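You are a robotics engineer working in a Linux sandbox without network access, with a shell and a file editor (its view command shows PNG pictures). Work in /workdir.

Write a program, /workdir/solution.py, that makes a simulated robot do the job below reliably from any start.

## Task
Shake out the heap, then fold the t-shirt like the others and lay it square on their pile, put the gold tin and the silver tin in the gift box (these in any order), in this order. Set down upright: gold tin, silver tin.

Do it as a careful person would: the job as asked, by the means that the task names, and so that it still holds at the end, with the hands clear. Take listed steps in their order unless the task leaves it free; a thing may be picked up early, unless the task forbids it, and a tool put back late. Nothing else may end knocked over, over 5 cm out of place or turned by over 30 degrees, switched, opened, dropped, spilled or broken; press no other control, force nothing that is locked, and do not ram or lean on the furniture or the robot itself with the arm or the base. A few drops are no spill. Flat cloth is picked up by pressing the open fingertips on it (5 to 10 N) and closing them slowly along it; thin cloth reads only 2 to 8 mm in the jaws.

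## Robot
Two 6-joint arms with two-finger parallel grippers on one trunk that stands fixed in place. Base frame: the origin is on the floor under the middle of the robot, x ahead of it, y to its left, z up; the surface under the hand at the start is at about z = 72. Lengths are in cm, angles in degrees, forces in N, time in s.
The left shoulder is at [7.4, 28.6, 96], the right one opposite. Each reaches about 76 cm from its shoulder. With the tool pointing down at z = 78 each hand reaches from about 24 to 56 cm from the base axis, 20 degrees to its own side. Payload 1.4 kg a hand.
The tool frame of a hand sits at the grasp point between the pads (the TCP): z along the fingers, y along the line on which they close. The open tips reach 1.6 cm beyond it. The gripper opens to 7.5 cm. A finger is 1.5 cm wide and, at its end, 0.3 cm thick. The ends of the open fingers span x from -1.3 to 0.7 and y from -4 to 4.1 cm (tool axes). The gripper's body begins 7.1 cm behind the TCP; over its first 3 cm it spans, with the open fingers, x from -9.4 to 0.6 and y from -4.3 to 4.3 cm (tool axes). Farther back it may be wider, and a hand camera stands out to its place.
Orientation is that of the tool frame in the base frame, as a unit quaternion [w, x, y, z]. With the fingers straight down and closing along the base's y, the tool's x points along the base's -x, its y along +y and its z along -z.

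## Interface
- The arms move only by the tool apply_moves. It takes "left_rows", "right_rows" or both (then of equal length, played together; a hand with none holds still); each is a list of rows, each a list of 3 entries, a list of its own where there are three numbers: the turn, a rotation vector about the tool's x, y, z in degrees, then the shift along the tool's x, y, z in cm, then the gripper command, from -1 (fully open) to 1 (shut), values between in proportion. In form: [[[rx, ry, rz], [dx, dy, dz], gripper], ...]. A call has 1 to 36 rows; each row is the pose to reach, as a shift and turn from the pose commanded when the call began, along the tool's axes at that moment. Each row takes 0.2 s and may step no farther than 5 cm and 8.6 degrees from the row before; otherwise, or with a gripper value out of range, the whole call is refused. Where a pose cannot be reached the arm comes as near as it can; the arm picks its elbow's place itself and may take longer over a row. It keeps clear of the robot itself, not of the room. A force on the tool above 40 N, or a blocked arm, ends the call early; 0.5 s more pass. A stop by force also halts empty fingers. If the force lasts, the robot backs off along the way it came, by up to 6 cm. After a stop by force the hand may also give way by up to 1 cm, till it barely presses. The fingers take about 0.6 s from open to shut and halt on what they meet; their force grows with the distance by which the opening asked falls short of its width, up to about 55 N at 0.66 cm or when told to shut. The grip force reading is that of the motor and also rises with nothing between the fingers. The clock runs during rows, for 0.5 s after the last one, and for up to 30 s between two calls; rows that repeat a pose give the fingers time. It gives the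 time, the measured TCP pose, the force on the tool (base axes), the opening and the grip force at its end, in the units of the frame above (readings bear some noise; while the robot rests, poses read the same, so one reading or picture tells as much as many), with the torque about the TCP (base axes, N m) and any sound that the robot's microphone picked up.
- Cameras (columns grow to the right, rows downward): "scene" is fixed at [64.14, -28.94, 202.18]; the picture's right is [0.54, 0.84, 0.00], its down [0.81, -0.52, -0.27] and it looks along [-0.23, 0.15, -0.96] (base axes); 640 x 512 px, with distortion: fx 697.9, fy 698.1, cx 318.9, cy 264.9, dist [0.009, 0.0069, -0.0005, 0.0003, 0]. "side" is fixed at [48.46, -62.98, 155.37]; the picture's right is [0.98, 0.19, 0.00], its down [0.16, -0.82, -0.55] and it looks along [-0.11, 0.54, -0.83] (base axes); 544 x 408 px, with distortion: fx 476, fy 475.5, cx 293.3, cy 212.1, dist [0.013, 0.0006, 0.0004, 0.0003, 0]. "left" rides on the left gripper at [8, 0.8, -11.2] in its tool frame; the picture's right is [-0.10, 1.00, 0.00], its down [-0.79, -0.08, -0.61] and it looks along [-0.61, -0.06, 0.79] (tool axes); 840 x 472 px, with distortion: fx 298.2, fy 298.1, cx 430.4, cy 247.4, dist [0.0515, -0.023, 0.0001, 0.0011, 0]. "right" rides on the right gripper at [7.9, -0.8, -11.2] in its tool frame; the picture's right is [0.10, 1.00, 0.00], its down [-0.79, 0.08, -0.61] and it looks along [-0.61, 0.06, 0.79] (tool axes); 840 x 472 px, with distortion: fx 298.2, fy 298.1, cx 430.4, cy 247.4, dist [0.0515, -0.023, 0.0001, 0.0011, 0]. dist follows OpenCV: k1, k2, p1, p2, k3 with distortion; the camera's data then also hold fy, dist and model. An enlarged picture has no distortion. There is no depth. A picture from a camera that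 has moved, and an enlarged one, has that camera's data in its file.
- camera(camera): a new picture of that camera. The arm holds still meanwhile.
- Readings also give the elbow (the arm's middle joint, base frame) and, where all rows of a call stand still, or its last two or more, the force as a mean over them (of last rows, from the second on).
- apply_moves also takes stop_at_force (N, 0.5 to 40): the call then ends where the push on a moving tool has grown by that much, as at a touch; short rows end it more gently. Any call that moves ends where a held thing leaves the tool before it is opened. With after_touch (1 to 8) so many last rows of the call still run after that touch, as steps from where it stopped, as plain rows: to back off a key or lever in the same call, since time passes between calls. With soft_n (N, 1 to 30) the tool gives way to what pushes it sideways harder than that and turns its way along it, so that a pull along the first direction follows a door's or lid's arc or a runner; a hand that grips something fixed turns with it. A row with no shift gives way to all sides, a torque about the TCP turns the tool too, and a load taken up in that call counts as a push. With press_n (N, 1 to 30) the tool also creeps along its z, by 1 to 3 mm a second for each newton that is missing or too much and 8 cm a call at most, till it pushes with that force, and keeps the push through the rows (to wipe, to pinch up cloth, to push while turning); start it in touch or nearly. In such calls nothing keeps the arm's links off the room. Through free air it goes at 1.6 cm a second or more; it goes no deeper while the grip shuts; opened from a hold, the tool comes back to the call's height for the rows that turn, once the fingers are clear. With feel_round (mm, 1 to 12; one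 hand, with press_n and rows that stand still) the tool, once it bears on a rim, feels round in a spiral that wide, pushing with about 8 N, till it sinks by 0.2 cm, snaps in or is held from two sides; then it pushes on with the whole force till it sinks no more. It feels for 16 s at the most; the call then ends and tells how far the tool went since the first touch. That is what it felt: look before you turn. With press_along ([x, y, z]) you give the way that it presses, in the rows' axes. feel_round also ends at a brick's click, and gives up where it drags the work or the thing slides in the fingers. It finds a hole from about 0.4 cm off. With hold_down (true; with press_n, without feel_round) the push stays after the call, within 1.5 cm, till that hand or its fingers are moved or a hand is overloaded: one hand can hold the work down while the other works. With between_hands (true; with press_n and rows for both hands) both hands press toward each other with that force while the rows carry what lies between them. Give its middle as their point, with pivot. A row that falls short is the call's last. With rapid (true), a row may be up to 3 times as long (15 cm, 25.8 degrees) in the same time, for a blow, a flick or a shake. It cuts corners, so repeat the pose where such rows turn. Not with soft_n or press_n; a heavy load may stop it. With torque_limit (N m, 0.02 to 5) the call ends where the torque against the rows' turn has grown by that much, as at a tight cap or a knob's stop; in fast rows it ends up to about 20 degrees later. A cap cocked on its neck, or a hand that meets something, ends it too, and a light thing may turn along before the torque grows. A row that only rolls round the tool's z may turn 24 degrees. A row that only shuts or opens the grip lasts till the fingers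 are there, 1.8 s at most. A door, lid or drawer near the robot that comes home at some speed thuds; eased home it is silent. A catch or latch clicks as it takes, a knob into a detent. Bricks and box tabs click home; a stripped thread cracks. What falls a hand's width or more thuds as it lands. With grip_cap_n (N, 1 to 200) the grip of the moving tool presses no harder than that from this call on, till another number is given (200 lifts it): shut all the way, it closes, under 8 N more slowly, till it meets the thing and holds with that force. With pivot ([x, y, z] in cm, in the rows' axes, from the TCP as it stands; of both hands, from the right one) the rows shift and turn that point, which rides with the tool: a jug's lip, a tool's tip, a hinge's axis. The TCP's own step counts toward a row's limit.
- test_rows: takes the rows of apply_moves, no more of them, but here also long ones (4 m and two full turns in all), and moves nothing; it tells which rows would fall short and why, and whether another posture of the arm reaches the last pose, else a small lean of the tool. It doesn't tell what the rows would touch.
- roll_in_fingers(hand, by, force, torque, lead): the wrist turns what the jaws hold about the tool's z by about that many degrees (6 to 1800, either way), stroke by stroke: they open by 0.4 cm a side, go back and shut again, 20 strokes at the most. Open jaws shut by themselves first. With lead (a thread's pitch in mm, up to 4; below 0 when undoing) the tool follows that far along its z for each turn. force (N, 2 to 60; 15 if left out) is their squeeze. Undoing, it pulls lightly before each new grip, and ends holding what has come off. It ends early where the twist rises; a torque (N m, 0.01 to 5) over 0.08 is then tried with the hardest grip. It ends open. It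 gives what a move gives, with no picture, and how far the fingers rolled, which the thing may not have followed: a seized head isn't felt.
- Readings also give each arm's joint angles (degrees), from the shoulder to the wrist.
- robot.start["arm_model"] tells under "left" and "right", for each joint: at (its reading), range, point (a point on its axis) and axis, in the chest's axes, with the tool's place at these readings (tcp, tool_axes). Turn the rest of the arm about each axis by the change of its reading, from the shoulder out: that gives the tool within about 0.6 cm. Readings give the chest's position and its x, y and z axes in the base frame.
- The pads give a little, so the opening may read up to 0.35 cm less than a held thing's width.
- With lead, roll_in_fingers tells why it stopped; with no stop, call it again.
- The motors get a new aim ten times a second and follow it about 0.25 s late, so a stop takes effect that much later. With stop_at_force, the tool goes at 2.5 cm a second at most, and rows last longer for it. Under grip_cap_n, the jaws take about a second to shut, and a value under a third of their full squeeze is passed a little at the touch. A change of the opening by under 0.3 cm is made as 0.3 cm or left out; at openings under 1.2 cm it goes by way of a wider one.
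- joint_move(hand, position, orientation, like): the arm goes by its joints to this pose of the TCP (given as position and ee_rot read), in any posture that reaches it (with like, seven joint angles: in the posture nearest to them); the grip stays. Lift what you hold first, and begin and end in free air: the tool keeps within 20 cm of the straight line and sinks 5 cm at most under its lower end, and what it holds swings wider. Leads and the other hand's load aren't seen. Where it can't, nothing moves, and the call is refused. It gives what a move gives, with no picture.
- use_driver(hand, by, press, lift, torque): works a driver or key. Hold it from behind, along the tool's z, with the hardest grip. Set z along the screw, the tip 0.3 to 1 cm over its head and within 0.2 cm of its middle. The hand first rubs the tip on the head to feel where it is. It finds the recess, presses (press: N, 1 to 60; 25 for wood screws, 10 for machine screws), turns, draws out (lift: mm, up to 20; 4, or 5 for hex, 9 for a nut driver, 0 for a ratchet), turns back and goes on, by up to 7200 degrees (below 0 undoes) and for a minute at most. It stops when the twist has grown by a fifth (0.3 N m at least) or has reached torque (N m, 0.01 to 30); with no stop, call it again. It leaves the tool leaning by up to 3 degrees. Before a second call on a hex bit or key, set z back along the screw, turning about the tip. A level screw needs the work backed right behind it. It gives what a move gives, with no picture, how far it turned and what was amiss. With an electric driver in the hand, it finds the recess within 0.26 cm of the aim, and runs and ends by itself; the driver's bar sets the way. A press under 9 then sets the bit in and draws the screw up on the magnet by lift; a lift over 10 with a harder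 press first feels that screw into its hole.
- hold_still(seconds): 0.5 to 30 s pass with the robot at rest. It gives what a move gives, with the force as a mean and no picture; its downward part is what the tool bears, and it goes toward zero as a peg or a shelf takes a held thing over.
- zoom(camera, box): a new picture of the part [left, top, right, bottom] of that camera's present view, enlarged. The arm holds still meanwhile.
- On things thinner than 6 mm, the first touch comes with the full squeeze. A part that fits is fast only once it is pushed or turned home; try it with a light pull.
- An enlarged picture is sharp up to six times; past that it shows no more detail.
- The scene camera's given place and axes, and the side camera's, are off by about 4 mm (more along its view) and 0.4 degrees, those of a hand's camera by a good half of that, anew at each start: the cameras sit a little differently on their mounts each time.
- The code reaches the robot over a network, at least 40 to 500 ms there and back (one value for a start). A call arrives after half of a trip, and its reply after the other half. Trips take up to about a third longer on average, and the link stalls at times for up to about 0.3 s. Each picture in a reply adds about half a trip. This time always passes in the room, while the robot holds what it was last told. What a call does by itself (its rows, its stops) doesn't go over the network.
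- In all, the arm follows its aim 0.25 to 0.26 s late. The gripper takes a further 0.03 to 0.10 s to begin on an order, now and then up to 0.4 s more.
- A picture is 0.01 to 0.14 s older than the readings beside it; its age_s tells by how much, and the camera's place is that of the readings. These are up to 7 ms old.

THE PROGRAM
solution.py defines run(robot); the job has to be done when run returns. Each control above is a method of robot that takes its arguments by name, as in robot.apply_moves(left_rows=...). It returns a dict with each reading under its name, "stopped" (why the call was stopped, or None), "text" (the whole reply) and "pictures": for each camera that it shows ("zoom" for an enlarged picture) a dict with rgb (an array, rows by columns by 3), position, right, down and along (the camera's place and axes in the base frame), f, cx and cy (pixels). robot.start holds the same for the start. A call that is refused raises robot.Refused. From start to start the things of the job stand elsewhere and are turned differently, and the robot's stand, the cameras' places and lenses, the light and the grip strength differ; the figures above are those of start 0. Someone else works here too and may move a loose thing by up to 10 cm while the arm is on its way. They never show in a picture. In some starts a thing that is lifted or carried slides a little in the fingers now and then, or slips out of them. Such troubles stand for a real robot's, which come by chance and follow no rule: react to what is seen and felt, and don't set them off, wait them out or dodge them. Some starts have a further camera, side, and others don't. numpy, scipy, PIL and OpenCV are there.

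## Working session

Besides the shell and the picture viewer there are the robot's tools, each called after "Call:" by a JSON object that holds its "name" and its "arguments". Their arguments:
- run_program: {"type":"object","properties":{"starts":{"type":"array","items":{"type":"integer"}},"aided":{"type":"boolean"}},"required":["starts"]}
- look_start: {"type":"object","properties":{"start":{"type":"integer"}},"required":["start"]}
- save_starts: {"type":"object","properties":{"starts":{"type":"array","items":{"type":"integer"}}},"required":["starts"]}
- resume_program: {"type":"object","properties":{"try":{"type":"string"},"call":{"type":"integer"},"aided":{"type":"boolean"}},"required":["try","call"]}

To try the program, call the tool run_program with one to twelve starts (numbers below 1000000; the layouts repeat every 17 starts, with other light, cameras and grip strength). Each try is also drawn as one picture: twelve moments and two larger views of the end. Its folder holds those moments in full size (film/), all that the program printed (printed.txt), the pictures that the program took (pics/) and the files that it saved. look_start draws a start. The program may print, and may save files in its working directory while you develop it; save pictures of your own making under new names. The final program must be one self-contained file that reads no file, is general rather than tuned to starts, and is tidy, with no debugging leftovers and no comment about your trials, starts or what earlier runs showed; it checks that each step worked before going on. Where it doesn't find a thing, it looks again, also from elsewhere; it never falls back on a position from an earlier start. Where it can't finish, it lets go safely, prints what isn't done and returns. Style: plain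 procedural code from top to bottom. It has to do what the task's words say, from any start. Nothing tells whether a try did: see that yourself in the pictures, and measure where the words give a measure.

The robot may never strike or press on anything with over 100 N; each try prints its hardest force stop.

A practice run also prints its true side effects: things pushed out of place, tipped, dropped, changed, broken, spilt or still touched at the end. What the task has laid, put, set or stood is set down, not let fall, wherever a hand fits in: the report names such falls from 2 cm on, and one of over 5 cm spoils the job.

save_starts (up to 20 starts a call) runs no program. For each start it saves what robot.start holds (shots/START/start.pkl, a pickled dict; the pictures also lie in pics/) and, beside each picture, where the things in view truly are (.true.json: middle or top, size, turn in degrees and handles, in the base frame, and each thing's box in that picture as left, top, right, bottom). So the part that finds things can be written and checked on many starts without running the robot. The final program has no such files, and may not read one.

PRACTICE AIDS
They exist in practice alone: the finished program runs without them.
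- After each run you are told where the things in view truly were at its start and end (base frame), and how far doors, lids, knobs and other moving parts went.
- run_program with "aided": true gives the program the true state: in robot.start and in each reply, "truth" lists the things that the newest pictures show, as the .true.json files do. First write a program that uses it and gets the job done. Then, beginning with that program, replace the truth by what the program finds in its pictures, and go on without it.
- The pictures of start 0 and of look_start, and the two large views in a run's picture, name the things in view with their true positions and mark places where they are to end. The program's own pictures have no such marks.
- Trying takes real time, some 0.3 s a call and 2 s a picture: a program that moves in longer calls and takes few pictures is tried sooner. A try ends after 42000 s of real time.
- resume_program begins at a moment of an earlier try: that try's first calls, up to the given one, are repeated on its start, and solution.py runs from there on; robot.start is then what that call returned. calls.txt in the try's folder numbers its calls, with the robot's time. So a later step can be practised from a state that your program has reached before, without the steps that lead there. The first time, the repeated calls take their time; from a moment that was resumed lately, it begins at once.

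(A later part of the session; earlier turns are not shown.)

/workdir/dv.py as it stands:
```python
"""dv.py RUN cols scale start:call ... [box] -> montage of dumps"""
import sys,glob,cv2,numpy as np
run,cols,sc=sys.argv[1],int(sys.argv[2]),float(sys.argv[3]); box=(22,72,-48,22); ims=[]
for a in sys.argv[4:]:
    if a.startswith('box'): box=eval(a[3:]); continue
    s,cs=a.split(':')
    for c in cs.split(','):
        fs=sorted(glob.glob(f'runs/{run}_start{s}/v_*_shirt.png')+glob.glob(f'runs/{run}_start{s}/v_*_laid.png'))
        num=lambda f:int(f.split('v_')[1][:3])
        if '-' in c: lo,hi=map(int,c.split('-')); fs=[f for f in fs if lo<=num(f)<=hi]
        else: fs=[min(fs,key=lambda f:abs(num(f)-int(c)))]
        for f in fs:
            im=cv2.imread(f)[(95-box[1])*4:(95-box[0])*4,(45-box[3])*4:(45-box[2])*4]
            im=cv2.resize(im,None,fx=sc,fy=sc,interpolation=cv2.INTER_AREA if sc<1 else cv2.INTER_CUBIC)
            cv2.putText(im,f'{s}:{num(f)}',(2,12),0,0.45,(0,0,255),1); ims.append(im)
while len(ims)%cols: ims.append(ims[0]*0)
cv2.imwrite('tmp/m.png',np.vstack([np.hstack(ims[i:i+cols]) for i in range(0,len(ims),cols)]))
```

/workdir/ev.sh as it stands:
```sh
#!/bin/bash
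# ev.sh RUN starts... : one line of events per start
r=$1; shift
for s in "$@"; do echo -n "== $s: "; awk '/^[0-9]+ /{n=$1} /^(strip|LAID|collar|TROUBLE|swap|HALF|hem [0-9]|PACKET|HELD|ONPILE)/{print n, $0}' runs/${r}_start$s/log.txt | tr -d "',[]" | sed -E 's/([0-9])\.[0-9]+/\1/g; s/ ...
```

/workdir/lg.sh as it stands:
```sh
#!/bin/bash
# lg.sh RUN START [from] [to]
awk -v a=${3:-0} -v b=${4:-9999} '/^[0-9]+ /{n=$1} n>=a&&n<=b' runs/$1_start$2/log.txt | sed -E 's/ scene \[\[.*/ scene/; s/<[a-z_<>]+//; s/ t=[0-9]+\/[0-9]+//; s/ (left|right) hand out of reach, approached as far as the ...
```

Call:
{"name": "run_program", "arguments": {"starts": [54,85,86,87,89,90,92,93,94,96,97,98], "aided": true}}

```text
start 54: the program ran to its end; ended at 544 s after 293 calls; force stops 0; side effects: none; picture: runs/059_start54/film.png
truly, at the start (base frame, cm): teal promo t-shirt middle [45.2, -33.9, 75.5], its own corners (two of the hem, then the upper outer ends) [[39.1, -36.4, 72.1], [44.2, -31.6, 72.1], [56.0, -34.9, 72.1], [47.5, -37.8, 72.1]], the middle of its top edge [46.7, -36.1, 79.6], 17% lying open; gold tin middle [33.2, 9.6, 75.3], turned -88.0 degrees; gift box top [46.8, 6.4, 72.8], turned -88.0 degrees; silver tin middle [33.4, 2.2, 75.3], turned -88.0 degrees; gift tray middle [40.8, 6.2, 72.5], turned -88.0 degrees; gift box middle [46.8, 6.4, 74.9], turned -88.0 degrees; barcode reader clear key middle [31.6, 33.8, 76.3], slid to -0.0 (shut 0.0, open 0.2); barcode reader middle [34.0, 34.0, 74.2], turned -30.0 degrees; barcode reader power key middle [33.0, 36.2, 76.3], slid to -0.0 (shut 0.0, open 0.2)
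truly, at the end (base frame, cm): teal promo t-shirt middle [42.4, -67.6, 80.0], its own corners (two of the hem, then the upper outer ends) [[49.3, -67.9, 79.0], [51.9, -73.8, 79.6], [47.7, -65.9, 80.0], [40.1, -71.8, 78.9]], the middle of its top edge [55.2, -70.4, 79.0], 27% lying open; gold tin middle [49.8, 4.9, 75.7], turned -79.0 degrees; gift box top [47.1, 6.3, 72.8], turned -89.0 degrees; silver tin middle [44.7, 7.7, 75.7], turned -74.0 degrees; barcode reader power key middle [33.0, 36.2, 76.3], slid to -0.0 (shut 0.0, open 0.2); barcode reader clear key middle [31.6, 33.8, 76.3], slid to -0.0 (shut 0.0, open 0.2); barcode reader middle [34.0, 34.0, 74.2], turned -30.0 degrees; folded teal t-shirt middle [44.2, -69.1, 77.8], turned -104.0 degrees; folded teal t-shirt middle [44.7, -69.4, 75.7], turned -103.0 degrees; folded teal t-shirt middle [44.0, -69.7, 73.6], turned -106.0 degrees; t-shirt board middle [43.7, -69.0, 72.3], turned -106.0 degrees; strawberry wafer pack middle [52.0, 48.5, 73.1], turned -86.0 degrees
truly, parts that move: barcode reader clear key slides from 0 (shut) to 2 (open) mm: -0 at the start, -0 to -0 on the way, -0 at the end; barcode reader power key slides from 0 (shut) to 2 (open) mm: -0 at the start, -0 to -0 on the way, -0 at the end

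start 85: the program ran to its end; ended at 485 s after 257 calls; force stops 0; side effects: promo tee is still touched; picture: runs/059_start85/film.png
truly, at the start (base frame, cm): teal promo t-shirt middle [53.8, -41.2, 75.5], its own corners (two of the hem, then the upper outer ends) [[59.9, -38.7, 72.1], [54.8, -43.4, 72.1], [43.0, -40.1, 72.1], [51.4, -37.2, 72.1]], the middle of its top edge [52.3, -39.0, 79.7], 17% lying open; gold tin middle [42.5, 0.9, 75.3], turned -113.0 degrees; gift box top [53.4, -7.9, 72.8], turned -113.0 degrees; silver tin middle [39.6, -5.9, 75.3], turned -113.0 degrees; barcode reader power key middle [38.0, 26.2, 76.3], slid to -0.0 (shut 0.0, open 0.2); barcode reader clear key middle [36.6, 23.8, 76.3], slid to -0.0 (shut 0.0, open 0.2); barcode reader middle [39.0, 24.0, 74.2], turned -30.0 degrees; gift tray middle [47.9, -5.5, 72.5], turned -113.0 degrees; gift box middle [53.4, -7.9, 74.9], turned -113.0 degrees; strawberry wafer pack middle [57.0, 38.5, 73.1], turned -86.0 degrees
truly, at the end (base frame, cm): teal promo t-shirt middle [46.3, -13.7, 72.9], its own corners (two of the hem, then the upper outer ends) [[56.4, -32.4, 72.9], [59.3, -1.0, 72.1], [43.1, -3.5, 72.6], [44.5, -34.1, 73.1]], the middle of its top edge [57.7, -11.7, 72.2], 44% lying open; gold tin middle [64.7, 22.2, 75.3], turned -88.0 degrees; gift box top [78.1, 18.7, 72.8], turned -88.0 degrees; silver tin middle [64.8, 14.6, 75.3], turned -87.0 degrees; gift tray middle [72.2, 18.2, 72.5], turned -91.0 degrees; barcode reader middle [39.0, 24.0, 74.2], turned -30.0 degrees; barcode reader clear key middle [36.6, 23.8, 76.3], slid to -0.0 (shut 0.0, open 0.2); gift box middle [78.1, 18.7, 74.9], turned -88.0 degrees; barcode reader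 power key middle [38.0, 26.2, 76.3], slid to -0.0 (shut 0.0, open 0.2); strawberry wafer pack middle [57.0, 38.5, 73.1], turned -86.0 degrees
truly, parts that move: barcode reader power key slides from 0 (shut) to 2 (open) mm: -0 at the start, -0 to -0 on the way, -0 at the end; barcode reader clear key slides from 0 (shut) to 2 (open) mm: -0 at the start, -0 to -0 on the way, -0 at the end
TIME

start 86: the program ran to its end; ended at 210 s after 124 calls; force stops 0; side effects: none; picture: runs/059_start86/film.png
truly, at the start (base frame, cm): teal promo t-shirt middle [45.2, -38.9, 75.5], its own corners (two of the hem, then the upper outer ends) [[39.1, -41.4, 72.1], [44.2, -36.6, 72.1], [56.0, -39.9, 72.1], [47.5, -42.8, 72.1]], the middle of its top edge [46.7, -41.1, 79.6], 17% lying open; gold tin middle [34.0, 5.5, 75.3], turned -102.0 degrees; gift box top [46.5, -1.0, 72.8], turned -102.0 degrees; silver tin middle [32.5, -1.8, 75.3], turned -102.0 degrees; gift tray middle [40.6, 0.3, 72.5], turned -102.0 degrees; gift box middle [46.5, -1.0, 74.9], turned -102.0 degrees; barcode reader clear key middle [31.6, 28.8, 76.3], slid to -0.0 (shut 0.0, open 0.2); barcode reader middle [34.0, 29.0, 74.2], turned -30.0 degrees; barcode reader power key middle [33.0, 31.2, 76.3], slid to -0.0 (shut 0.0, open 0.2)
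truly, at the end (base frame, cm): teal promo t-shirt middle [45.2, -38.9, 75.5], its own corners (two of the hem, then the upper outer ends) [[39.1, -41.4, 72.1], [44.2, -36.6, 72.1], [56.0, -39.9, 72.1], [47.5, -42.8, 72.1]], the middle of its top edge [46.7, -41.1, 79.6], 17% lying open; gold tin middle [65.9, 25.5, 75.3], turned -94.0 degrees; gift box top [79.2, 20.8, 72.8], turned -94.0 degrees; silver tin middle [65.4, 18.1, 75.3], turned -94.0 degrees; barcode reader power key middle [33.0, 31.2, 76.3], slid to -0.0 (shut 0.0, open 0.2); barcode reader clear key middle [31.6, 28.8, 76.3], slid to -0.0 (shut 0.0, open 0.2); barcode reader middle [34.0, 29.0, 74.2], turned -30.0 degrees; folded teal t-shirt middle [45.2, -72.7, 77.8], turned -89.0 degrees; strawberry wafer pack middle [52.0, 43.5, 73.1], turned -86.0 degrees; folded teal t-shirt middle [45.9, -72.1, 75.7], turned -88.0 degrees; folded teal t-shirt middle [45.0, -72.9, 73.6], turned -91.0 degrees; t-shirt board middle [45.2, -72.8, 72.3], turned -89.0 degrees
truly, parts that move: barcode reader clear key slides from 0 (shut) to 2 (open) mm: -0 at the start, -0 to -0 on the way, -0 at the end; barcode reader power key slides from 0 (shut) to 2 (open) mm: -0 at the start, -0 to -0 on the way, -0 at the end
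Not done: folding the shirt onto the pile; the tray did not get to its place.
Not done: putting the gold tin in the gift box; the gold tin was not found.
Not done: putting the silver tin in the gift box; the silver tin was not found.

start 87: the program ran to its end; ended at 513 s after 278 calls; force stops 0; side effects: promo board was pushed out of place; promo tee is still touched; picture: runs/059_start87/film.png
truly, at the start (base frame, cm): teal promo t-shirt middle [46.3, -32.1, 75.6], its own corners (two of the hem, then the upper outer ends) [[45.9, -39.5, 72.2], [44.2, -30.9, 74.0], [56.4, -30.6, 72.1], [38.6, -37.5, 72.1]], the middle of its top edge [51.1, -22.8, 72.3], 17% lying open; gold tin middle [34.3, 10.2, 75.3], turned -102.0 degrees; gift box top [46.7, 3.7, 72.8], turned -102.0 degrees; silver tin middle [32.7, 3.0, 75.3], turned -102.0 degrees; barcode reader clear key middle [31.6, 33.8, 76.3], slid to -0.0 (shut 0.0, open 0.2); barcode reader power key middle [33.0, 36.2, 76.3], slid to -0.0 (shut 0.0, open 0.2); barcode reader middle [34.0, 34.0, 74.2], turned -30.0 degrees; gift tray middle [40.9, 5.0, 72.5], turned -102.0 degrees; gift box middle [46.7, 3.7, 74.9], turned -102.0 degrees
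truly, at the end (base frame, cm): teal promo t-shirt middle [43.1, -30.5, 79.9], its own corners (two of the hem, then the upper outer ends) [[47.1, -39.1, 79.0], [44.0, -40.2, 79.1], [48.1, -34.8, 79.9], [39.0, -28.0, 79.1]], the middle of its top edge [44.8, -42.6, 79.4], 25% lying open; gold tin middle [66.3, 29.0, 75.3], turned -94.0 degrees; gift box top [79.5, 24.4, 72.8], turned -94.0 degrees; silver tin middle [65.7, 21.7, 75.3], turned -94.0 degrees; folded teal t-shirt middle [42.7, -32.3, 77.8], turned -164.0 degrees; folded teal t-shirt middle [43.7, -32.8, 75.7], turned -163.0 degrees; folded teal t-shirt middle [43.1, -32.4, 73.6], turned -166.0 degrees; t-shirt board middle [42.6, -32.3, 72.3], turned -165.0 degrees; barcode reader power key middle [33.0, 36.2, 76.3], slid to -0.0 (shut 0.0, open 0.2); barcode reader clear key middle [31.6, 33.8, 76.3], slid to -0.0 (shut 0.0, open 0.2); barcode reader middle [34.0, 34.0, 74.2], turned -30.0 degrees; strawberry wafer pack middle [52.0, 48.5, 73.1], turned -86.0 degrees
truly, parts that move: barcode reader clear key slides from 0 (shut) to 2 (open) mm: -0 at the start, -0 to -0 on the way, -0 at the end; barcode reader power key slides from 0 (shut) to 2 (open) mm: -0 at the start, -0 to -0 on the way, -0 at the end
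TIME

start 89: the program ran to its end; ended at 533 s after 252 calls; force stops 0; side effects: promo tee is still touched; picture: runs/059_start89/film.png
truly, at the start (base frame, cm): teal promo t-shirt middle [48.8, -46.1, 75.5], its own corners (two of the hem, then the upper outer ends) [[54.9, -43.7, 72.1], [49.8, -48.4, 72.1], [38.0, -45.1, 72.1], [46.4, -42.2, 72.1]], the middle of its top edge [47.3, -44.0, 79.7], 17% lying open; gold tin middle [34.5, -4.6, 75.3], turned -98.0 degrees; gift box top [47.4, -10.1, 72.8], turned -98.0 degrees; silver tin middle [33.5, -11.9, 75.3], turned -98.0 degrees; barcode reader clear key middle [31.6, 18.8, 76.3], slid to -0.0 (shut 0.0, open 0.2); barcode reader power key middle [33.0, 21.2, 76.3], slid to -0.0 (shut 0.0, open 0.2); barcode reader middle [34.0, 19.0, 74.2], turned -30.0 degrees; gift tray middle [41.4, -9.3, 72.5], turned -98.0 degrees; gift box middle [47.4, -10.1, 74.9], turned -98.0 degrees
truly, at the end (base frame, cm): teal promo t-shirt middle [40.0, -21.3, 73.5], its own corners (two of the hem, then the upper outer ends) [[43.0, -11.0, 75.4], [48.1, -3.6, 72.2], [35.9, -2.3, 73.0], [41.8, -50.5, 73.4]], the middle of its top edge [34.4, -25.3, 72.2], 36% lying open; gold tin middle [63.4, 16.7, 75.3], turned -93.0 degrees; gift box top [76.6, 12.4, 72.8], turned -93.0 degrees; silver tin middle [63.0, 9.3, 75.3], turned -93.0 degrees; barcode reader middle [33.8, 19.1, 74.2], turned -31.0 degrees; barcode reader clear key middle [31.3, 18.9, 76.3], slid to -0.0 (shut 0.0, open 0.2); barcode reader power key middle [32.8, 21.3, 76.3], slid to -0.0 (shut 0.0, open 0.2); strawberry wafer pack middle [52.0, 33.5, 73.1], turned -86.0 degrees; gift tray middle [70.7, 12.6, 72.5],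 turned -93.0 degrees; gift box middle [76.6, 12.4, 74.9], turned -93.0 degrees
truly, parts that move: barcode reader clear key slides from 0 (shut) to 2 (open) mm: -0 at the start, -0 to -0 on the way, -0 at the end; barcode reader power key slides from 0 (shut) to 2 (open) mm: -0 at the start, -0 to -0 on the way, -0 at the end
TIME

start 90: the program ran to its end; ended at 557 s after 320 calls; force stops 0; side effects: gold gift tin was dropped, not set down; gold tin was let fall 6 cm into its place; picture: runs/059_start90/film.png
truly, at the start (base frame, cm): teal promo t-shirt middle [50.2, -28.9, 75.5], its own corners (two of the hem, then the upper outer ends) [[44.1, -31.4, 72.1], [49.2, -26.6, 72.1], [61.0, -29.9, 72.1], [52.5, -32.8, 72.1]], the middle of its top edge [51.7, -31.1, 79.6], 17% lying open; gold tin middle [39.6, 11.5, 75.3], turned -79.0 degrees; gift box top [53.5, 10.4, 72.8], turned -79.0 degrees; silver tin middle [41.0, 4.3, 75.3], turned -79.0 degrees; barcode reader clear key middle [36.6, 38.8, 76.3], slid to -0.0 (shut 0.0, open 0.2); barcode reader power key middle [38.0, 41.2, 76.3], slid to -0.0 (shut 0.0, open 0.2); barcode reader middle [39.0, 39.0, 74.2], turned -30.0 degrees; strawberry wafer pack middle [57.0, 53.5, 73.1], turned -86.0 degrees; gift tray middle [47.6, 9.3, 72.5], turned -79.0 degrees
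truly, at the end (base frame, cm): teal promo t-shirt middle [48.1, -67.5, 80.0], its own corners (two of the hem, then the upper outer ends) [[55.3, -64.0, 79.0], [58.7, -69.2, 79.0], [48.1, -64.4, 80.7], [50.4, -70.5, 78.9]], the middle of its top edge [61.0, -65.5, 79.0], 27% lying open; gold tin middle [50.9, 10.4, 75.7], turned -61.0 degrees; silver tin middle [55.5, 10.3, 75.7], turned -64.0 degrees; barcode reader clear key middle [36.6, 38.8, 76.3], slid to -0.0 (shut 0.0, open 0.2); barcode reader middle [39.0, 39.0, 74.2], turned -30.0 degrees; folded teal t-shirt middle [51.6, -66.4, 77.8], turned -83.0 degrees; folded teal t-shirt middle [52.3, -65.3, 75.7], turned -82.0 degrees; folded teal t-shirt middle [51.9, -66.1, 73.6], turned -85.0 degrees; t-shirt board middle [51.7, -66.5, 72.3], turned -83.0 degrees; strawberry wafer pack middle [57.0, 53.5, 73.1], turned -86.0 degrees
truly, parts that move: barcode reader clear key slides from 0 (shut) to 2 (open) mm: -0 at the start, -0 to -0 on the way, -0 at the end; barcode reader power key slides from 0 (shut) to 2 (open) mm: -0 at the start, -0 to -0 on the way, -0 at the end; left full carton flap turns from 0 (shut) to 190 (open) degrees: 243 at the start, 243 to 243 on the way, 243 at the end

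start 92: the program ran to its end; ended at 639 s after 327 calls; force stops 0; side effects: promo tee is still touched; picture: runs/059_start92/film.png
truly, at the start (base frame, cm): teal promo t-shirt middle [51.3, -42.1, 75.6], its own corners (two of the hem, then the upper outer ends) [[50.9, -49.5, 72.3], [49.2, -40.9, 74.0], [61.4, -40.6, 72.1], [43.6, -47.5, 72.1]], the middle of its top edge [56.1, -32.8, 72.3], 17% lying open; gold tin middle [41.4, -0.6, 75.3], turned -110.0 degrees; gift box top [52.9, -8.7, 72.8], turned -110.0 degrees; silver tin middle [38.9, -7.6, 75.3], turned -110.0 degrees; barcode reader power key middle [38.0, 26.2, 76.3], slid to -0.0 (shut 0.0, open 0.2); barcode reader clear key middle [36.6, 23.8, 76.3], slid to -0.0 (shut 0.0, open 0.2); barcode reader middle [39.0, 24.0, 74.2], turned -30.0 degrees; gift tray middle [47.2, -6.6, 72.5], turned -110.0 degrees; gift box middle [52.9, -8.7, 74.9], turned -110.0 degrees; strawberry wafer pack middle [57.0, 38.5, 73.1], turned -86.0 degrees
truly, at the end (base frame, cm): teal promo t-shirt middle [47.5, -3.5, 75.1], its own corners (two of the hem, then the upper outer ends) [[48.2, -3.0, 72.5], [48.2, -2.6, 72.1], [46.8, -9.5, 73.9], [52.6, 2.6, 72.1]], the middle of its top edge [51.2, -4.0, 76.2], 14% lying open; gold tin middle [66.9, 24.8, 75.3], turned -87.0 degrees; gift box top [80.3, 22.2, 72.8], turned -86.0 degrees; silver tin middle [67.3, 17.4, 75.3], turned -85.0 degrees; barcode reader power key middle [38.0, 26.2, 76.3], slid to -0.0 (shut 0.0, open 0.2); barcode reader clear key middle [36.6, 23.8, 76.3], slid to -0.0 (shut 0.0, open 0.2); barcode reader middle [39.0, 24.0, 74.2], turned -30.0 degrees; gift tray middle [74.6, 21.3, 72.5], turned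 -88.0 degrees; strawberry wafer pack middle [57.0, 38.5, 73.1], turned -86.0 degrees
truly, parts that move: barcode reader power key slides from 0 (shut) to 2 (open) mm: -0 at the start, -0 to -0 on the way, -0 at the end; barcode reader clear key slides from 0 (shut) to 2 (open) mm: -0 at the start, -0 to -0 on the way, -0 at the end
TIME

start 93: the program ran to its end; ended at 504 s after 297 calls; force stops 0; side effects: none; picture: runs/059_start93/film.png
truly, at the start (base frame, cm): teal promo t-shirt middle [52.7, -47.9, 75.6], its own corners (two of the hem, then the upper outer ends) [[53.1, -40.6, 72.3], [54.8, -49.1, 74.0], [42.6, -49.5, 72.1], [60.4, -42.5, 72.1]], the middle of its top edge [47.9, -57.2, 72.3], 16% lying open; gold tin middle [37.7, -3.2, 75.3], turned -84.0 degrees; gift box top [51.5, -5.5, 72.8], turned -84.0 degrees; silver tin middle [38.5, -10.6, 75.3], turned -84.0 degrees; barcode reader clear key middle [36.6, 18.8, 76.3], slid to -0.0 (shut 0.0, open 0.2); barcode reader power key middle [38.0, 21.2, 76.3], slid to -0.0 (shut 0.0, open 0.2); gift tray middle [45.5, -6.1, 72.5], turned -84.0 degrees; barcode reader middle [39.0, 19.0, 74.2], turned -30.0 degrees; gift box middle [51.5, -5.5, 74.9], turned -84.0 degrees
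truly, at the end (base frame, cm): teal promo t-shirt middle [44.9, -79.6, 80.0], its own corners (two of the hem, then the upper outer ends) [[51.0, -80.8, 78.9], [54.1, -80.8, 79.0], [48.4, -74.9, 79.8], [41.8, -83.5, 78.9]], the middle of its top edge [57.5, -83.9, 79.0], 26% lying open; gold tin middle [54.9, -3.5, 75.7], turned -99.0 degrees; gift box top [52.8, -4.7, 72.8], turned -88.0 degrees; silver tin middle [50.2, -6.2, 75.7], turned -93.0 degrees; barcode reader power key middle [38.0, 21.2, 76.3], slid to -0.0 (shut 0.0, open 0.2); barcode reader clear key middle [36.6, 18.8, 76.3], slid to -0.0 (shut 0.0, open 0.2); barcode reader middle [39.0, 19.0, 74.2], turned -30.0 degrees; strawberry wafer pack middle [57.0, 33.5, 73.1], turned -86.0 degrees; folded teal t-shirt middle [47.2, -81.0, 77.8], turned -102.0 degrees; folded teal t-shirt middle [47.7, -81.4, 75.7], turned -101.0 degrees
truly, parts that move: barcode reader clear key slides from 0 (shut) to 2 (open) mm: -0 at the start, -0 to -0 on the way, -0 at the end; barcode reader power key slides from 0 (shut) to 2 (open) mm: -0 at the start, -0 to -0 on the way, -0 at the end

start 94: the program ran to its end; ended at 479 s after 264 calls; force stops 0; side effects: gift tray was pushed out of place; promo tee is still touched; picture: runs/059_start94/film.png
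truly, at the start (base frame, cm): teal promo t-shirt middle [40.2, -33.9, 75.5], its own corners (two of the hem, then the upper outer ends) [[34.1, -36.4, 72.1], [39.2, -31.6, 72.1], [51.0, -34.9, 72.1], [42.5, -37.8, 72.1]], the middle of its top edge [41.7, -36.1, 79.6], 17% lying open; gold tin middle [27.5, 11.6, 75.3], turned -81.0 degrees; gift box top [41.5, 10.0, 72.8], turned -81.0 degrees; silver tin middle [28.7, 4.3, 75.3], turned -81.0 degrees; gift tray middle [35.5, 9.1, 72.5], turned -81.0 degrees; gift box middle [41.5, 10.0, 74.9], turned -81.0 degrees; barcode reader clear key middle [26.6, 33.8, 76.3], slid to -0.0 (shut 0.0, open 0.2); barcode reader middle [29.0, 34.0, 74.2], turned -30.0 degrees; barcode reader power key middle [28.0, 36.2, 76.3], slid to -0.0 (shut 0.0, open 0.2)
truly, at the end (base frame, cm): teal promo t-shirt middle [47.2, -10.9, 105.4], its own corners (two of the hem, then the upper outer ends) [[47.3, -27.8, 81.7], [49.1, 6.1, 84.4], [48.5, 10.7, 121.3], [48.8, -31.6, 122.1]], the middle of its top edge [53.4, -10.3, 107.0], 20% lying open; gold tin middle [65.9, 28.8, 75.3], turned -91.0 degrees; gift box top [79.3, 24.9, 72.8], turned -91.0 degrees; silver tin middle [65.7, 21.4, 75.3], turned -91.0 degrees
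truly, parts that move: barcode reader clear key slides from 0 (shut) to 2 (open) mm: -0 at the start, -0 to -0 on the way, -0 at the end; barcode reader power key slides from 0 (shut) to 2 (open) mm: -0 at the start, -0 to -0 on the way, -0 at the end
TIME

start 96: the program ran to its end; ended at 515 s after 242 calls; force stops 0; side effects: promo tee is still touched; picture: runs/059_start96/film.png
truly, at the start (base frame, cm): teal promo t-shirt middle [56.3, -47.1, 75.6], its own corners (two of the hem, then the upper outer ends) [[55.9, -54.5, 72.3], [54.2, -45.9, 74.0], [66.4, -45.6, 72.1], [48.6, -52.5, 72.1]], the middle of its top edge [61.1, -37.8, 72.3], 17% lying open; gold tin middle [42.8, -5.8, 75.3], turned -90.0 degrees; gift box top [56.3, -9.4, 72.8], turned -90.0 degrees; silver tin middle [42.8, -13.2, 75.3], turned -90.0 degrees; barcode reader clear key middle [41.6, 18.8, 76.3], slid to -0.0 (shut 0.0, open 0.2); barcode reader power key middle [43.0, 21.2, 76.3], slid to -0.0 (shut 0.0, open 0.2); barcode reader middle [44.0, 19.0, 74.2], turned -30.0 degrees; gift tray middle [50.3, -9.5, 72.5], turned -90.0 degrees; gift box middle [56.3, -9.4, 74.9], turned -90.0 degrees
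truly, at the end (base frame, cm): teal promo t-shirt middle [44.5, -20.0, 72.5], its own corners (two of the hem, then the upper outer ends) [[39.2, -2.5, 74.0], [40.6, -33.2, 72.9], [50.2, -38.3, 72.1], [56.5, 1.4, 72.1]], the middle of its top edge [62.4, -23.3, 72.3], 63% lying open; gold tin middle [62.2, 15.2, 75.3], turned -92.0 degrees; gift box top [75.5, 10.9, 72.8], turned -92.0 degrees; silver tin middle [61.9, 7.8, 75.3], turned -91.0 degrees; gift tray middle [69.5, 11.2, 72.5], turned -92.0 degrees; barcode reader middle [44.0, 19.0, 74.2], turned -30.0 degrees; gift box middle [75.5, 10.9, 74.9], turned -92.0 degrees; barcode reader clear key middle [41.6, 18.8, 76.3], slid to -0.0 (shut 0.0, open 0.2); barcode reader power key middle [43.0, 21.2, 76.3], slid to -0.0 (shut 0.0, open 0.2); strawberry wafer pack middle [62.0, 33.5, 73.1], turned -86.0 degrees; folded teal t-shirt middle [56.9, -73.0, 75.7], turned -76.0 degrees; folded teal t-shirt middle [56.5, -73.7, 73.6], turned -79.0 degrees; t-shirt board middle [56.3, -74.3, 72.3], turned -77.0 degrees; folded teal t-shirt middle [56.3, -74.2, 77.8], turned -77.0 degrees
truly, parts that move: barcode reader clear key slides from 0 (shut) to 2 (open) mm: -0 at the start, -0 to -0 on the way, -0 at the end; barcode reader power key slides from 0 (shut) to 2 (open) mm: -0 at the start, -0 to -0 on the way, -0 at the end
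TIME

start 97: the program ran to its end; ended at 457 s after 259 calls; force stops 0; side effects: promo tee is still touched; picture: runs/059_start97/film.png
truly, at the start (base frame, cm): teal promo t-shirt middle [43.8, -41.1, 75.5], its own corners (two of the hem, then the upper outer ends) [[49.9, -38.7, 72.1], [44.8, -43.4, 72.1], [33.0, -40.1, 72.1], [41.4, -37.2, 72.1]], the middle of its top edge [42.3, -39.0, 79.7], 17% lying open; gold tin middle [30.7, 0.1, 75.3], turned -111.0 degrees; gift box top [42.0, -8.2, 72.8], turned -111.0 degrees; silver tin middle [28.0, -6.8, 75.3], turned -111.0 degrees; barcode reader clear key middle [26.6, 23.8, 76.3], slid to -0.0 (shut 0.0, open 0.2); gift box middle [42.0, -8.2, 74.9], turned -111.0 degrees; barcode reader power key middle [28.0, 26.2, 76.3], slid to -0.0 (shut 0.0, open 0.2); gift tray middle [36.4, -6.1, 72.5], turned -111.0 degrees; barcode reader middle [29.0, 24.0, 74.2], turned -30.0 degrees
truly, at the end (base frame, cm): teal promo t-shirt middle [29.9, -10.7, 73.6], its own corners (two of the hem, then the upper outer ends) [[46.5, -6.9, 72.5], [31.7, 8.8, 72.4], [34.8, -12.2, 77.0], [34.7, -25.4, 72.1]], the middle of its top edge [33.2, -25.1, 74.0], 39% lying open; gold tin middle [66.5, 29.8, 75.3], turned -91.0 degrees; silver tin middle [66.3, 22.4, 75.3], turned -91.0 degrees; barcode reader middle [29.0, 24.0, 74.2], turned -30.0 degrees; barcode reader clear key middle [26.6, 23.8, 76.3], slid to -0.0 (shut 0.0, open 0.2); barcode reader power key middle [28.0, 26.2, 76.3], slid to -0.0 (shut 0.0, open 0.2); strawberry wafer pack middle [47.0, 38.5, 73.1], turned -86.0 degrees; gift tray middle [73.8, 25.9, 72.5], turned -92.0 degrees
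truly, parts that move: barcode reader clear key slides from 0 (shut) to 2 (open) mm: -0 at the start, -0 to -0 on the way, -0 at the end; barcode reader power key slides from 0 (shut) to 2 (open) mm: -0 at the start, -0 to -0 on the way, -0 at the end
TIME

start 98: the program ran to its end; ended at 455 s after 254 calls; force stops 0; side effects: promo tee is still touched; picture: runs/059_start98/film.png
truly, at the start (base frame, cm): teal promo t-shirt middle [51.3, -47.1, 75.6], its own corners (two of the hem, then the upper outer ends) [[50.9, -54.5, 72.3], [49.2, -45.9, 74.0], [61.4, -45.6, 72.1], [43.6, -52.5, 72.1]], the middle of its top edge [56.1, -37.8, 72.3], 17% lying open; gold tin middle [39.1, -4.2, 75.3], turned -101.0 degrees; gift box top [51.6, -10.3, 72.8], turned -101.0 degrees; silver tin middle [37.7, -11.4, 75.3], turned -101.0 degrees; barcode reader power key middle [38.0, 21.2, 76.3], slid to -0.0 (shut 0.0, open 0.2); barcode reader clear key middle [36.6, 18.8, 76.3], slid to -0.0 (shut 0.0, open 0.2); barcode reader middle [39.0, 19.0, 74.2], turned -30.0 degrees; gift tray middle [45.7, -9.2, 72.5], turned -101.0 degrees; gift box middle [51.6, -10.3, 74.9], turned -101.0 degrees; strawberry wafer pack middle [57.0, 33.5, 73.1], turned -86.0 degrees
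truly, at the end (base frame, cm): teal promo t-shirt middle [39.3, -18.8, 72.7], its own corners (two of the hem, then the upper outer ends) [[59.3, -34.6, 72.2], [55.8, -2.3, 73.5], [33.9, 5.3, 72.1], [35.6, -42.7, 73.3]], the middle of its top edge [28.2, -21.1, 72.2], 62% lying open; gold tin middle [63.6, 17.6, 75.3], turned -89.0 degrees; gift box top [76.9, 14.0, 72.8], turned -90.0 degrees; silver tin middle [63.7, 10.2, 75.3], turned -90.0 degrees; gift tray middle [71.2, 14.0, 72.5], turned -89.0 degrees; barcode reader middle [39.0, 19.0, 74.2], turned -30.0 degrees; barcode reader clear key middle [36.6, 18.8, 76.3], slid to -0.0 (shut 0.0, open 0.2); gift box middle [76.9, 14.0, 74.9], turned -90.0 degrees; barcode reader power key middle [38.0, 21.2, 76.3], slid to -0.0 (shut 0.0, open 0.2); strawberry wafer pack middle [57.0, 33.5, 73.1], turned -86.0 degrees; folded teal t-shirt middle [47.6, -75.7, 75.7], turned -98.0 degrees; folded teal t-shirt middle [47.1, -75.5, 77.8], turned -99.0 degrees
truly, parts that move: barcode reader power key slides from 0 (shut) to 2 (open) mm: -0 at the start, -0 to -0 on the way, -0 at the end; barcode reader clear key slides from 0 (shut) to 2 (open) mm: -0 at the start, -0 to -0 on the way, -0 at the end
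TIME
```

```bash
cd /workdir; W=800 ./ev.sh 059 54 85 87 89 90 92 93 94 96 97 98 | sed -E 's/[0-9]+ st [^|]*\|//g'
```

```text
== 54: 55 L 52 S2:1 H0:2|72 L 52 S2:1 S3:2|90 L 32 H1:2 H0:3|90 collar 58 -10 0|94 hem 24 7|104 HALF 42 -9 177 34 22 23 22|120 HALF 58 -5 16 34 23 24 23|140 PACKET 45 0 -102 print -100 along -10 15 near -10 far 9 fill 92 cr|200 HELD 0 -1 3 0 0 by 1 -0 0 20 word 10|206 HELD -0 -0 4 0 0 by 1 -0 -1 18 word 10|213 ONPILE -0 -0 3 out 1 -0 -1 0 0 crease 0
== 85: 61 L 44 S3:15 H1:4|77 L 39 S2:3 H1:4|92 L 32 S2:3 S3:17|92 collar 55 -20 21|110 swap H1:3|117 swap H0:6|128 L 36 H0:7 H1:9|146 L 44 H0:7 S3:5|162 L 53 H0:7 S2:2|179 L 50 S3:5 S2:2|196 L 32 H0:2 H1:3|196 collar 58 -17 0|214 swap S3:1|221 swap S2:3|233 L 41 S2:2 S3:3|250 L 32 H1:6 H0:3|250 collar 57 -15 0|254 hem 21 0
== 87: 50 L 47 S3:1 S2:2|64 L 32 S3:17 S2:2|64 collar 58 -11 22|69 L 32 S3:18 S2:2|69 collar 56 -12 18|88 L 32 H0:4 H1:3|88 collar 54 -11 16|106 swap S3:0|113 swap S2:1|132 L 50 S2:7 S3:2|150 L 32 H1:2 H0:3|150 collar 61 -12 0|154 hem 23 4|160 HALF 42 -13 177 33 22 23 23|172 HALF 57 -6 14 34 22 23 22|191 PACKET 46 0 -106 print -106 along -9 14 near -10 far 10 fill 93 cr|247 HELD 0 0 3 1 0 by 2 -1 0 21 word 11|253 HELD -0 -0 10 0 0 by 2 -1 -1 20 word 11|259 HELD -0 -0 14 0 -0 by 2 -1 -4 20 word 10|265 HELD -0 1 2 1 -0 by 2 -1 -7 19 word 11|272 ONPILE -0 0 0 out 1 -2 -1 0 -1 crease 0|272 !! shirt does not lie neat on pile
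== 89: 55 L 52 H1:3 S3:7|72 L 45 S2:5 S3:6|90 L 32 H1:5 H0:5|90 collar 58 -18 0|94 hem 23 4|101 HALF 38 -17 175 33 23 24 25|114 HALF 57 -11 21 33 22 24 22|134 PACKET 46 -2 -113 print -113 along -9 15 near -13 far 10 fill 73 c|134 !! folded shirt is not square|170 L 54 S3:4 H1:2|187 L 51 S3:4 S2:2|201 !! a move was cut short|231 L 49 H1:9 S3:3|240 !! a move was cut short|246 st 48 S3:3 S2:2
== 90: 49 L 50 S2:5 H0:3|66 L 49 S2:5 S3:2|84 L 32 H1:3 H0:2|84 collar 58 -13 2|88 hem 24 5|94 HALF 39 -12 181 33 22 23 21|106 HALF 56 -4 17 34 22 24 22|125 PACKET 42 -1 -118 print -118 along -10 14 near -11 far 10 fill 78 |209 HELD -1 -0 7 -0 -0 by 1 -1 0 21 word 10|215 HELD 0 0 -7 -0 0 by 2 -1 -2 21 word 10|221 HELD -0 0 -5 -1 0 by 2 -1 0 22 word 10|228 ONPILE -0 -0 0 out 1 1 0 -1 -0 crease 1
== 92: 58 L 51 S3:3 S2:4|76 L 32 H0:2 H1:2|76 collar 58 -13 0|95 swap S3:5|102 swap S2:3|116 L 48 S2:2 S3:4|134 L 32 H1:4 H0:2|134 collar 59 -12 0|138 hem 24 5|145 HALF 40 -11 181 34 24 23 22|158 HALF 55 -6 25 34 22 23 22|178 PACKET 46 -3 -114 print -117 along -9 15 near -12 far 7 fill 86 cr|236 HELD -1 -0 12 -0 -0 by 3 -2 0 22 word 13|242 HELD -0 -0 8 0 -0 by 3 -1 -3 22 word 13|248 HELD -0 0 7 1 -0 by 4 -1 -6 22 word 13|254 HELD -0 -0 6 0 -1 by 4 -2 -8 22 word 12|261 ONPILE -0 -0 2 out 8 2 0 0 -1 crease 0|261 !! shirt does not lie neat on pile
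== 93: 49 L 50 S2:2 S3:2|66 L 32 H1:2 H0:2|66 collar 60 -17 0|70 hem 24 5|76 HALF 42 -17 179 33 23 23 23|88 HALF 57 -10 19 34 22 23 21|107 PACKET 45 -4 -107 print -108 along -9 14 near -10 far 10 fill 91 c|185 HELD 0 -0 -0 1 -0 by 2 -0 0 20 word 10|191 HELD 0 0 -2 2 -0 by 2 -0 0 19 word 11|197 HELD -0 -0 6 0 -0 by 2 -1 0 19 word 10|203 HELD -0 -0 3 1 -0 by 2 -0 -1 18 word 10|210 ONPILE -0 -0 2 out 1 -0 -0 0 -1 crease 0
== 94: 49 L 44 S2:18 H1:2|65 L 39 S3:1 H1:2|81 L 52 S3:1 S2:2|99 L 32 H0:2 H1:2|99 collar 59 -7 56|117 swap S3:1|124 swap S2:1|137 L 49 S2:2 S3:2|155 L 32 H1:2 H0:3|155 collar 59 -9 98|176 L 32 S2:2 S3:11|176 collar 46 -7 129|197 !! fingers did not catch cloth|223 L 51 S3:18 H1:2|239 L 50 S3:20 H0:2|254 L 53 S2:2 H0:2
== 96: 49 L 48 S3:1 S2:1|67 L 32 H0:2 H1:3|67 collar 63 -18 0|85 swap S3:2|92 swap S2:3|105 L 48 S2:2 S3:2|123 L 32 H1:2 H0:5|123 collar 63 -17 0|127 hem 24 7|133 HALF 47 -17 174 30 21 24 23|145 HALF 57 -11 17 34 23 25 21|164 PACKET 48 -3 -118 print -117 along -9 16 near -13 far 12 fill 77 c|164 !! folded shirt is not square|195 L 52 S3:2 H1:2|211 L 51 S3:2 S2:3|229 L 32 H0:4 H1:3|229 collar 64 -20 0
== 97: 67 L 50 S3:13 H1:4|84 L 43 S3:14 H0:4|100 L 38 S3:14 S2:5|118 L 32 H0:3 H1:3|118 collar 56 -12 0|132 !! a move was cut short|171 L 45 H0:6 S2:3|187 L 44 S3:2 S2:3|204 L 49 S3:2 S2:3|220 L 40 S3:3 H0:4|237 L 43 S2:12 H0:4|252 L 32 S2:13 S2:19|252 collar 45 -9 46
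== 98: 49 L 48 H0:4 S2:5|64 L 39 H1:3 S2:5|81 L 47 H0:5 S2:5|95 L 42 H0:5 S3:12|109 L 32 S2:11 S3:12|109 collar 48 -17 39|137 !! fingers did not catch cloth|171 L 49 H0:3 S2:2|188 L 51 S3:4 S2:2|205 L 32 H0:3 H1:3|205 collar 58 -17 0|223 swap S3:1|230 swap S2:1|244 L 51 S2:3 S3:2
```

```bash
cd /workdir && grep -E "^tray|^tin|TROUBLE" runs/059_start86/log.txt | head -20; W=150 ./lg.sh 059 86 18 38
```

```text
tray [[69.2, 25.8], 86.0, 0.46] [61.0, 23.0, 0.0]
tray [[40.0, 31.8], 0.0, 0.33] [61.0, 23.0, 0.0]
tray [[34.0, 31.8], 0.0, 0.39] [61.0, 23.0, 0.0]
tray [[34.0, 31.8], 0.0, 0.39] [61.0, 23.0, 0.0]
tray [[34.0, 31.8], 0.0, 0.39] [61.0, 23.0, 0.0]
tray [[34.0, 31.8], 0.0, 0.4] [61.0, 23.0, 0.0]
tray [[34.0, 31.8], 0.0, 0.4] [61.0, 23.0, 0.0]
tray [[34.0, 31.8], 0.0, 0.39] [61.0, 23.0, 0.0]
TROUBLE folding the shirt onto the pile the tray did not get to its place
tin gold 0.11
tin gold 0.27
tin gold 0.25
TROUBLE putting the gold tin in the gift box the gold tin was not found
tin silver 0.31
tin silver 0.31
tin silver 0.34
TROUBLE putting the silver tin in the gift box the silver tin was not found
18 let_go l 59.9,21.6,74.7,0,12,-90 e0.9,-0.1,0.1 2° F-1,-0,0 w2.96
19 let_go l 60.8,21.6,84.8,0,16,-90 e1.0,0.2,0.6 1° F3,-1,0 w2.96
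20 park l 26.0,42.0,100.0,31,6,0 e0.3,0.4,0.4 1° F-0,0,0 w2.96
21 locate_tray scene
22 look_at l 55.6,24.1,101.0,-7,30,0 e-0.2,0.1,0.3 1° F-3,-0,-2 w7.48
23 look_at left
24 park l 26.0,42.0,100.0,31,6,0 e0.3,-0.2,-0.2 1° F1,1,0 w7.48
tray [[69.2, 25.8], 86.0, 0.46] [61.0, 23.0, 0.0]
25 slide_tray l 68.3,12.5,81.8,86,-0,-90 e-13.6,9.2,10.7 42° F1,0,-0 w7.48
    TEXT  (row 13: joint 4 at its end (1 is at the shoulder); short by 0.7 cm and 7.0 degrees)
26 slide_tray left
27 drag_tray l 69.2,14.2,76.8,90,-0,-90 e-14.1,7.5,15.5 40° F-1,1,-0 w6.78
    TEXT  (row 1: joint 4 at its end (1 is at the shoulder); short by 2.9 cm and 7.0 degrees)
28 drag_tray l 69.2,14.2,74.8,90,-0,-90 e-14.5,7.6,16.8 39° F-3,1,-1 w2.98
    TEXT  (row 1: joint 4 at its end (1 is at the shoulder); short by 0.9 cm and 2.0 degrees)
29 let_go l 54.8,21.8,91.9,62,64,-53 e-1.2,0.6,-0.5 5° F2,-1,-0 w2.99
30 let_go l 53.6,22.4,101.4,62,64,-53 e0.6,-0.3,-1.6 3° F1,-1,-0 w2.99
    TEXT  (row 3: joint 4 at its end (1 is at the shoulder); short by 1.2 cm and 1.0 degrees)
31 park l 26.0,42.0,100.0,31,6,0 e-1.0,0.5,0.3 1° F-2,0,-1 w2.99
32 locate_tray scene
tray [[40.0, 31.8], 0.0, 0.33] [61.0, 23.0, 0.0]
33 slide_tray l 26.8,31.8,81.8,0,-3,-90 e0.9,-0.2,0.6 2° F0,1,1 w7.24
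34 slide_tray left
35 slide_tray l 19.8,33.0,81.7,-9,-16,-90 e-0.4,-0.0,5.0 2° F1,0,0 w7.24
    TEXT  (row 4: the arm would meet the robot's body; short by 2.2 cm and 0.0 degrees)
36 slide_tray l 22.4,33.0,88.7,-10,-25,-88 e-0.2,-0.1,-0.3 1° F-2,1,-1 w7.24
37 slide_tray left
38 drag_tray l 19.3,34.6,76.7,-9,-16,-90 e0.5,-0.1,5.6 2° F1,1,-0 w3.01
    TEXT  (row 3: the arm would meet the robot's body; short by 0.9 cm and 1.0 degrees)
```

```bash
cd /workdir && for s in 89 97; do grep -h -B4 "TROUBLE a move" runs/059_start$s/log.txt | cut -c1-260 | grep -v "^--"; done; echo; grep -A14 -m1 "^tin gold" runs/059_start90/log.txt | grep -v "^tin" | cut -c1-230; grep -A22 -m1 "^tin gold" runs/059_start90/log.txt | tail -8| cut -c1-200; python3 dv.py 059 6 0.85 '22,75,-52,25' 94:99,155,176 89:114,134 96:145,164 90:106,125 92:178,261 87:272 85:61,77,92 98:49,64,109
```

```text
199 pinch<take_tip t=411/7638 r 51.0,-33.2,77.1,-3,0,0 e0.1,0.1,-0.0 1° F1,-0,0 w2.96
200 pinch<take_tip t=416/7739 r 51.0,-33.2,76.4,-3,0,0 e-0.9,0.3,-1.7 2° F-0,1,-0 w0.34
201 carry<open_out t=417/7767 l 46.5,-0.7,123.0,-37,68,25 e4.7,-4.4,-37.2 44° F2,-1,-0 w0.00 | r 46.5,-33.3,123.0,-5,56,17 e4.2,0.3,-37.0 54° F-1,-0,0 w0.34
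    TEXT stopped in row 3 (left hand): the held thing left the tool; the commanded pose is now the measured one stopped in row 3 (left hand): the held thing left the tool; the commanded pose is now the measured one
TROUBLE a move was cut short
238 pinch<take_tip t=491/8928 l 50.3,-14.6,76.7,-41,44,0 e-0.0,-0.2,0.1 2° F1,-2,2 w3.00
239 pinch<take_tip t=497/9041 l 50.3,-14.6,76.0,-41,44,0 e0.9,-1.4,0.8 6° F-0,0,3 w0.10
240 carry<pull_taut t=500/9107 l 46.5,-1.0,123.0,-37,68,25 e-1.1,1.4,-3.5 1° F-0,-0,-1 w0.00 | r 46.5,-33.0,123.0,-4,56,16 e0.5,-0.5,-0.4 1° F-1,-1,-2 w0.29
    TEXT stopped in row 12 (left hand): the held thing left the tool; the commanded pose is now the measured one stopped in row 12 (left hand): the held thing left the tool; the commanded pose is now the measured one
TROUBLE a move was cut short
130 pinch<take_tip t=238/4543 r 49.1,-30.3,77.1,-0,0,0 e0.0,0.1,-0.1 1° F-0,-0,0 w3.00
131 pinch<take_tip t=242/4768 r 49.1,-30.3,76.4,-0,0,0 e-0.7,-0.2,-1.6 1° F3,-1,0 w0.25
132 carry<swap_hands t=244/4817 l 32.0,10.0,76.0,-38,32,0 e17.5,-2.7,12.2 21° F2,-0,1 w0.00 | r 56.0,1.0,76.0,32,30,0 e-7.8,-30.7,12.4 38° F-0,0,-1 w0.25
    TEXT stopped in row 4 (left hand): the held thing left the tool; the commanded pose is now the measured one stopped in row 4 (left hand): the held thing left the tool; the commanded pose is now the measured one
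TROUBLE a move was cut short

297 reaches<<genexpr> test_rows
298 put_tin_in_box<attempt t=523/7752 l 38.4,11.4,82.2,-30,20,0 e1.2,0.0,0.8 2° F0,-0,0 w7.45
299 put_tin_in_box<attempt left
300 put_tin_in_box<attempt t=525/7755 l 38.2,11.6,77.2,-30,20,0 e0.2,-0.0,0.1 2° F1,1,1 w6.78
301 put_tin_in_box<attempt t=528/7758 l 38.5,11.6,77.3,-30,20,0 e-0.1,-0.0,-0.2 2° F-0,1,2 w4.00
302 put_tin_in_box<attempt t=531/7761 l 54.9,9.9,84.2,-22,20,0 e-0.5,0.2,0.5 2° F-2,1,1 w1.93
    TEXT stopped in row 10 (left hand): the held thing left the tool; the commanded pose is now the measured one stopped in row 10 (left hand): the held thing left the tool; the commanded pose is now the measured one
303 put_tin_in_box<attempt t=532/7762 l 54.4,10.1,84.6,-20,21,-2 e-0.0,-0.0,0.0 0° F-1,1,0 w5.42
304 put_tin_in_box<attempt t=533/7763 l 54.4,10.1,92.7,-20,23,-2 e-0.2,0.0,-1.3 2° F-3,0,-2 w5.42
305 park<put_tin_in_box t=536/7765 l 26.0,42.0,100.0,31,6,0 e0.1,0.1,0.9 1° F1,0,-0 w5.42
306 locate_tin<put_tin_in_box scene [[55, -64, 79], [59, -69, 79], [48, -64, 81], [50, -70, 79]] neck [61.0, -65.5, 79.0] open 0.27
tin silver 0.83
307 locate_tin<put_tin_in_box scene [[55, -64, 79], [59, -69, 79], [48, -64, 81], [50, -70, 79]] neck [61.0, -65.5, 79.0] open 0.27
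tin silver 0.83
tin gold 0.78
308 reaches<<genexpr> test_rows
309 put_tin_in_box<attempt t=541/7771 l 40.1,4.2,82.2,-37,20,0 e0.6,-0.3,1.0 1° F1,0,0 w7.50
310 put_tin_in_box<attempt left
tin silver 0.43Traceback (most recent call last):
  File "/workdir/dv.py", line 6, in <module>
    s,cs=a.split(':')
    ^^^^
ValueError: not enough values to unpack (expected 2, got 1)
```

View /workdir/tmp/m.png

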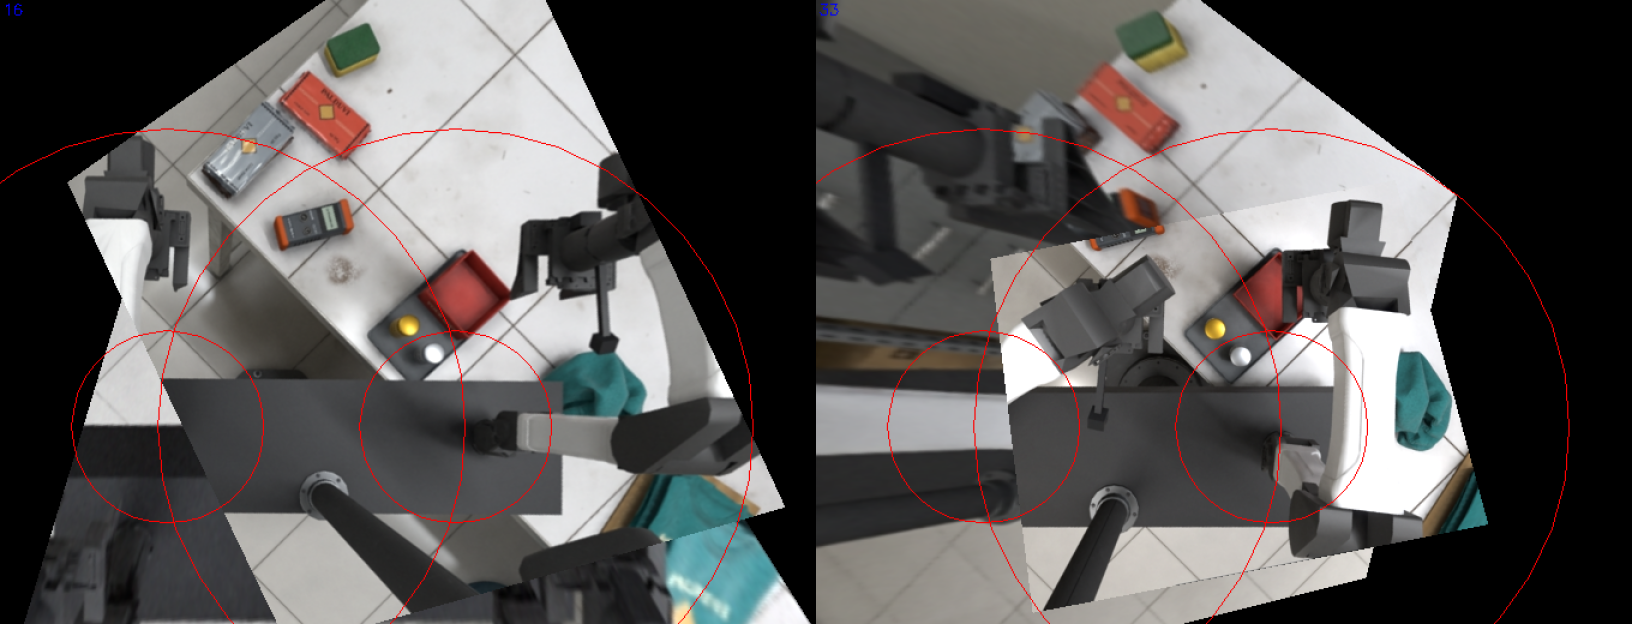

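```bash
cd /workdir && python3 dv.py 059 6 0.85 'box(22,75,-52,25)' 94:99,155,176 89:114,134 96:145,164 90:106,125 92:178,261 87:272 85:61,77,92 98:49,64,109; for a in "89 192 197" "97 123 128"; do W=150 ./lg.sh 059 $a | grep -E "misfit|pinch"; done
```

```text
misfit left [51.6, -2.3] [0.8, -4.5] [0.2, -3.1]
193 pinch l 51.3,-5.1,77.0,-35,22,0 e-0.4,0.5,-0.8 0° F1,0,0 w3.04
194 pinch l 51.3,-5.1,76.3,-35,22,0 e0.1,-0.3,-0.7 1° F-0,0,1 w0.14
misfit left [49.8, 7.0] [0.8, 0.2] [0.5, 0.2]
124 pinch l 50.1,7.3,77.1,-28,8,0 e0.0,-0.0,0.1 1° F0,0,0 w2.95
125 pinch l 50.1,7.3,76.4,-28,8,0 e-0.5,0.3,-2.1 1° F3,-2,-1 w0.20
```

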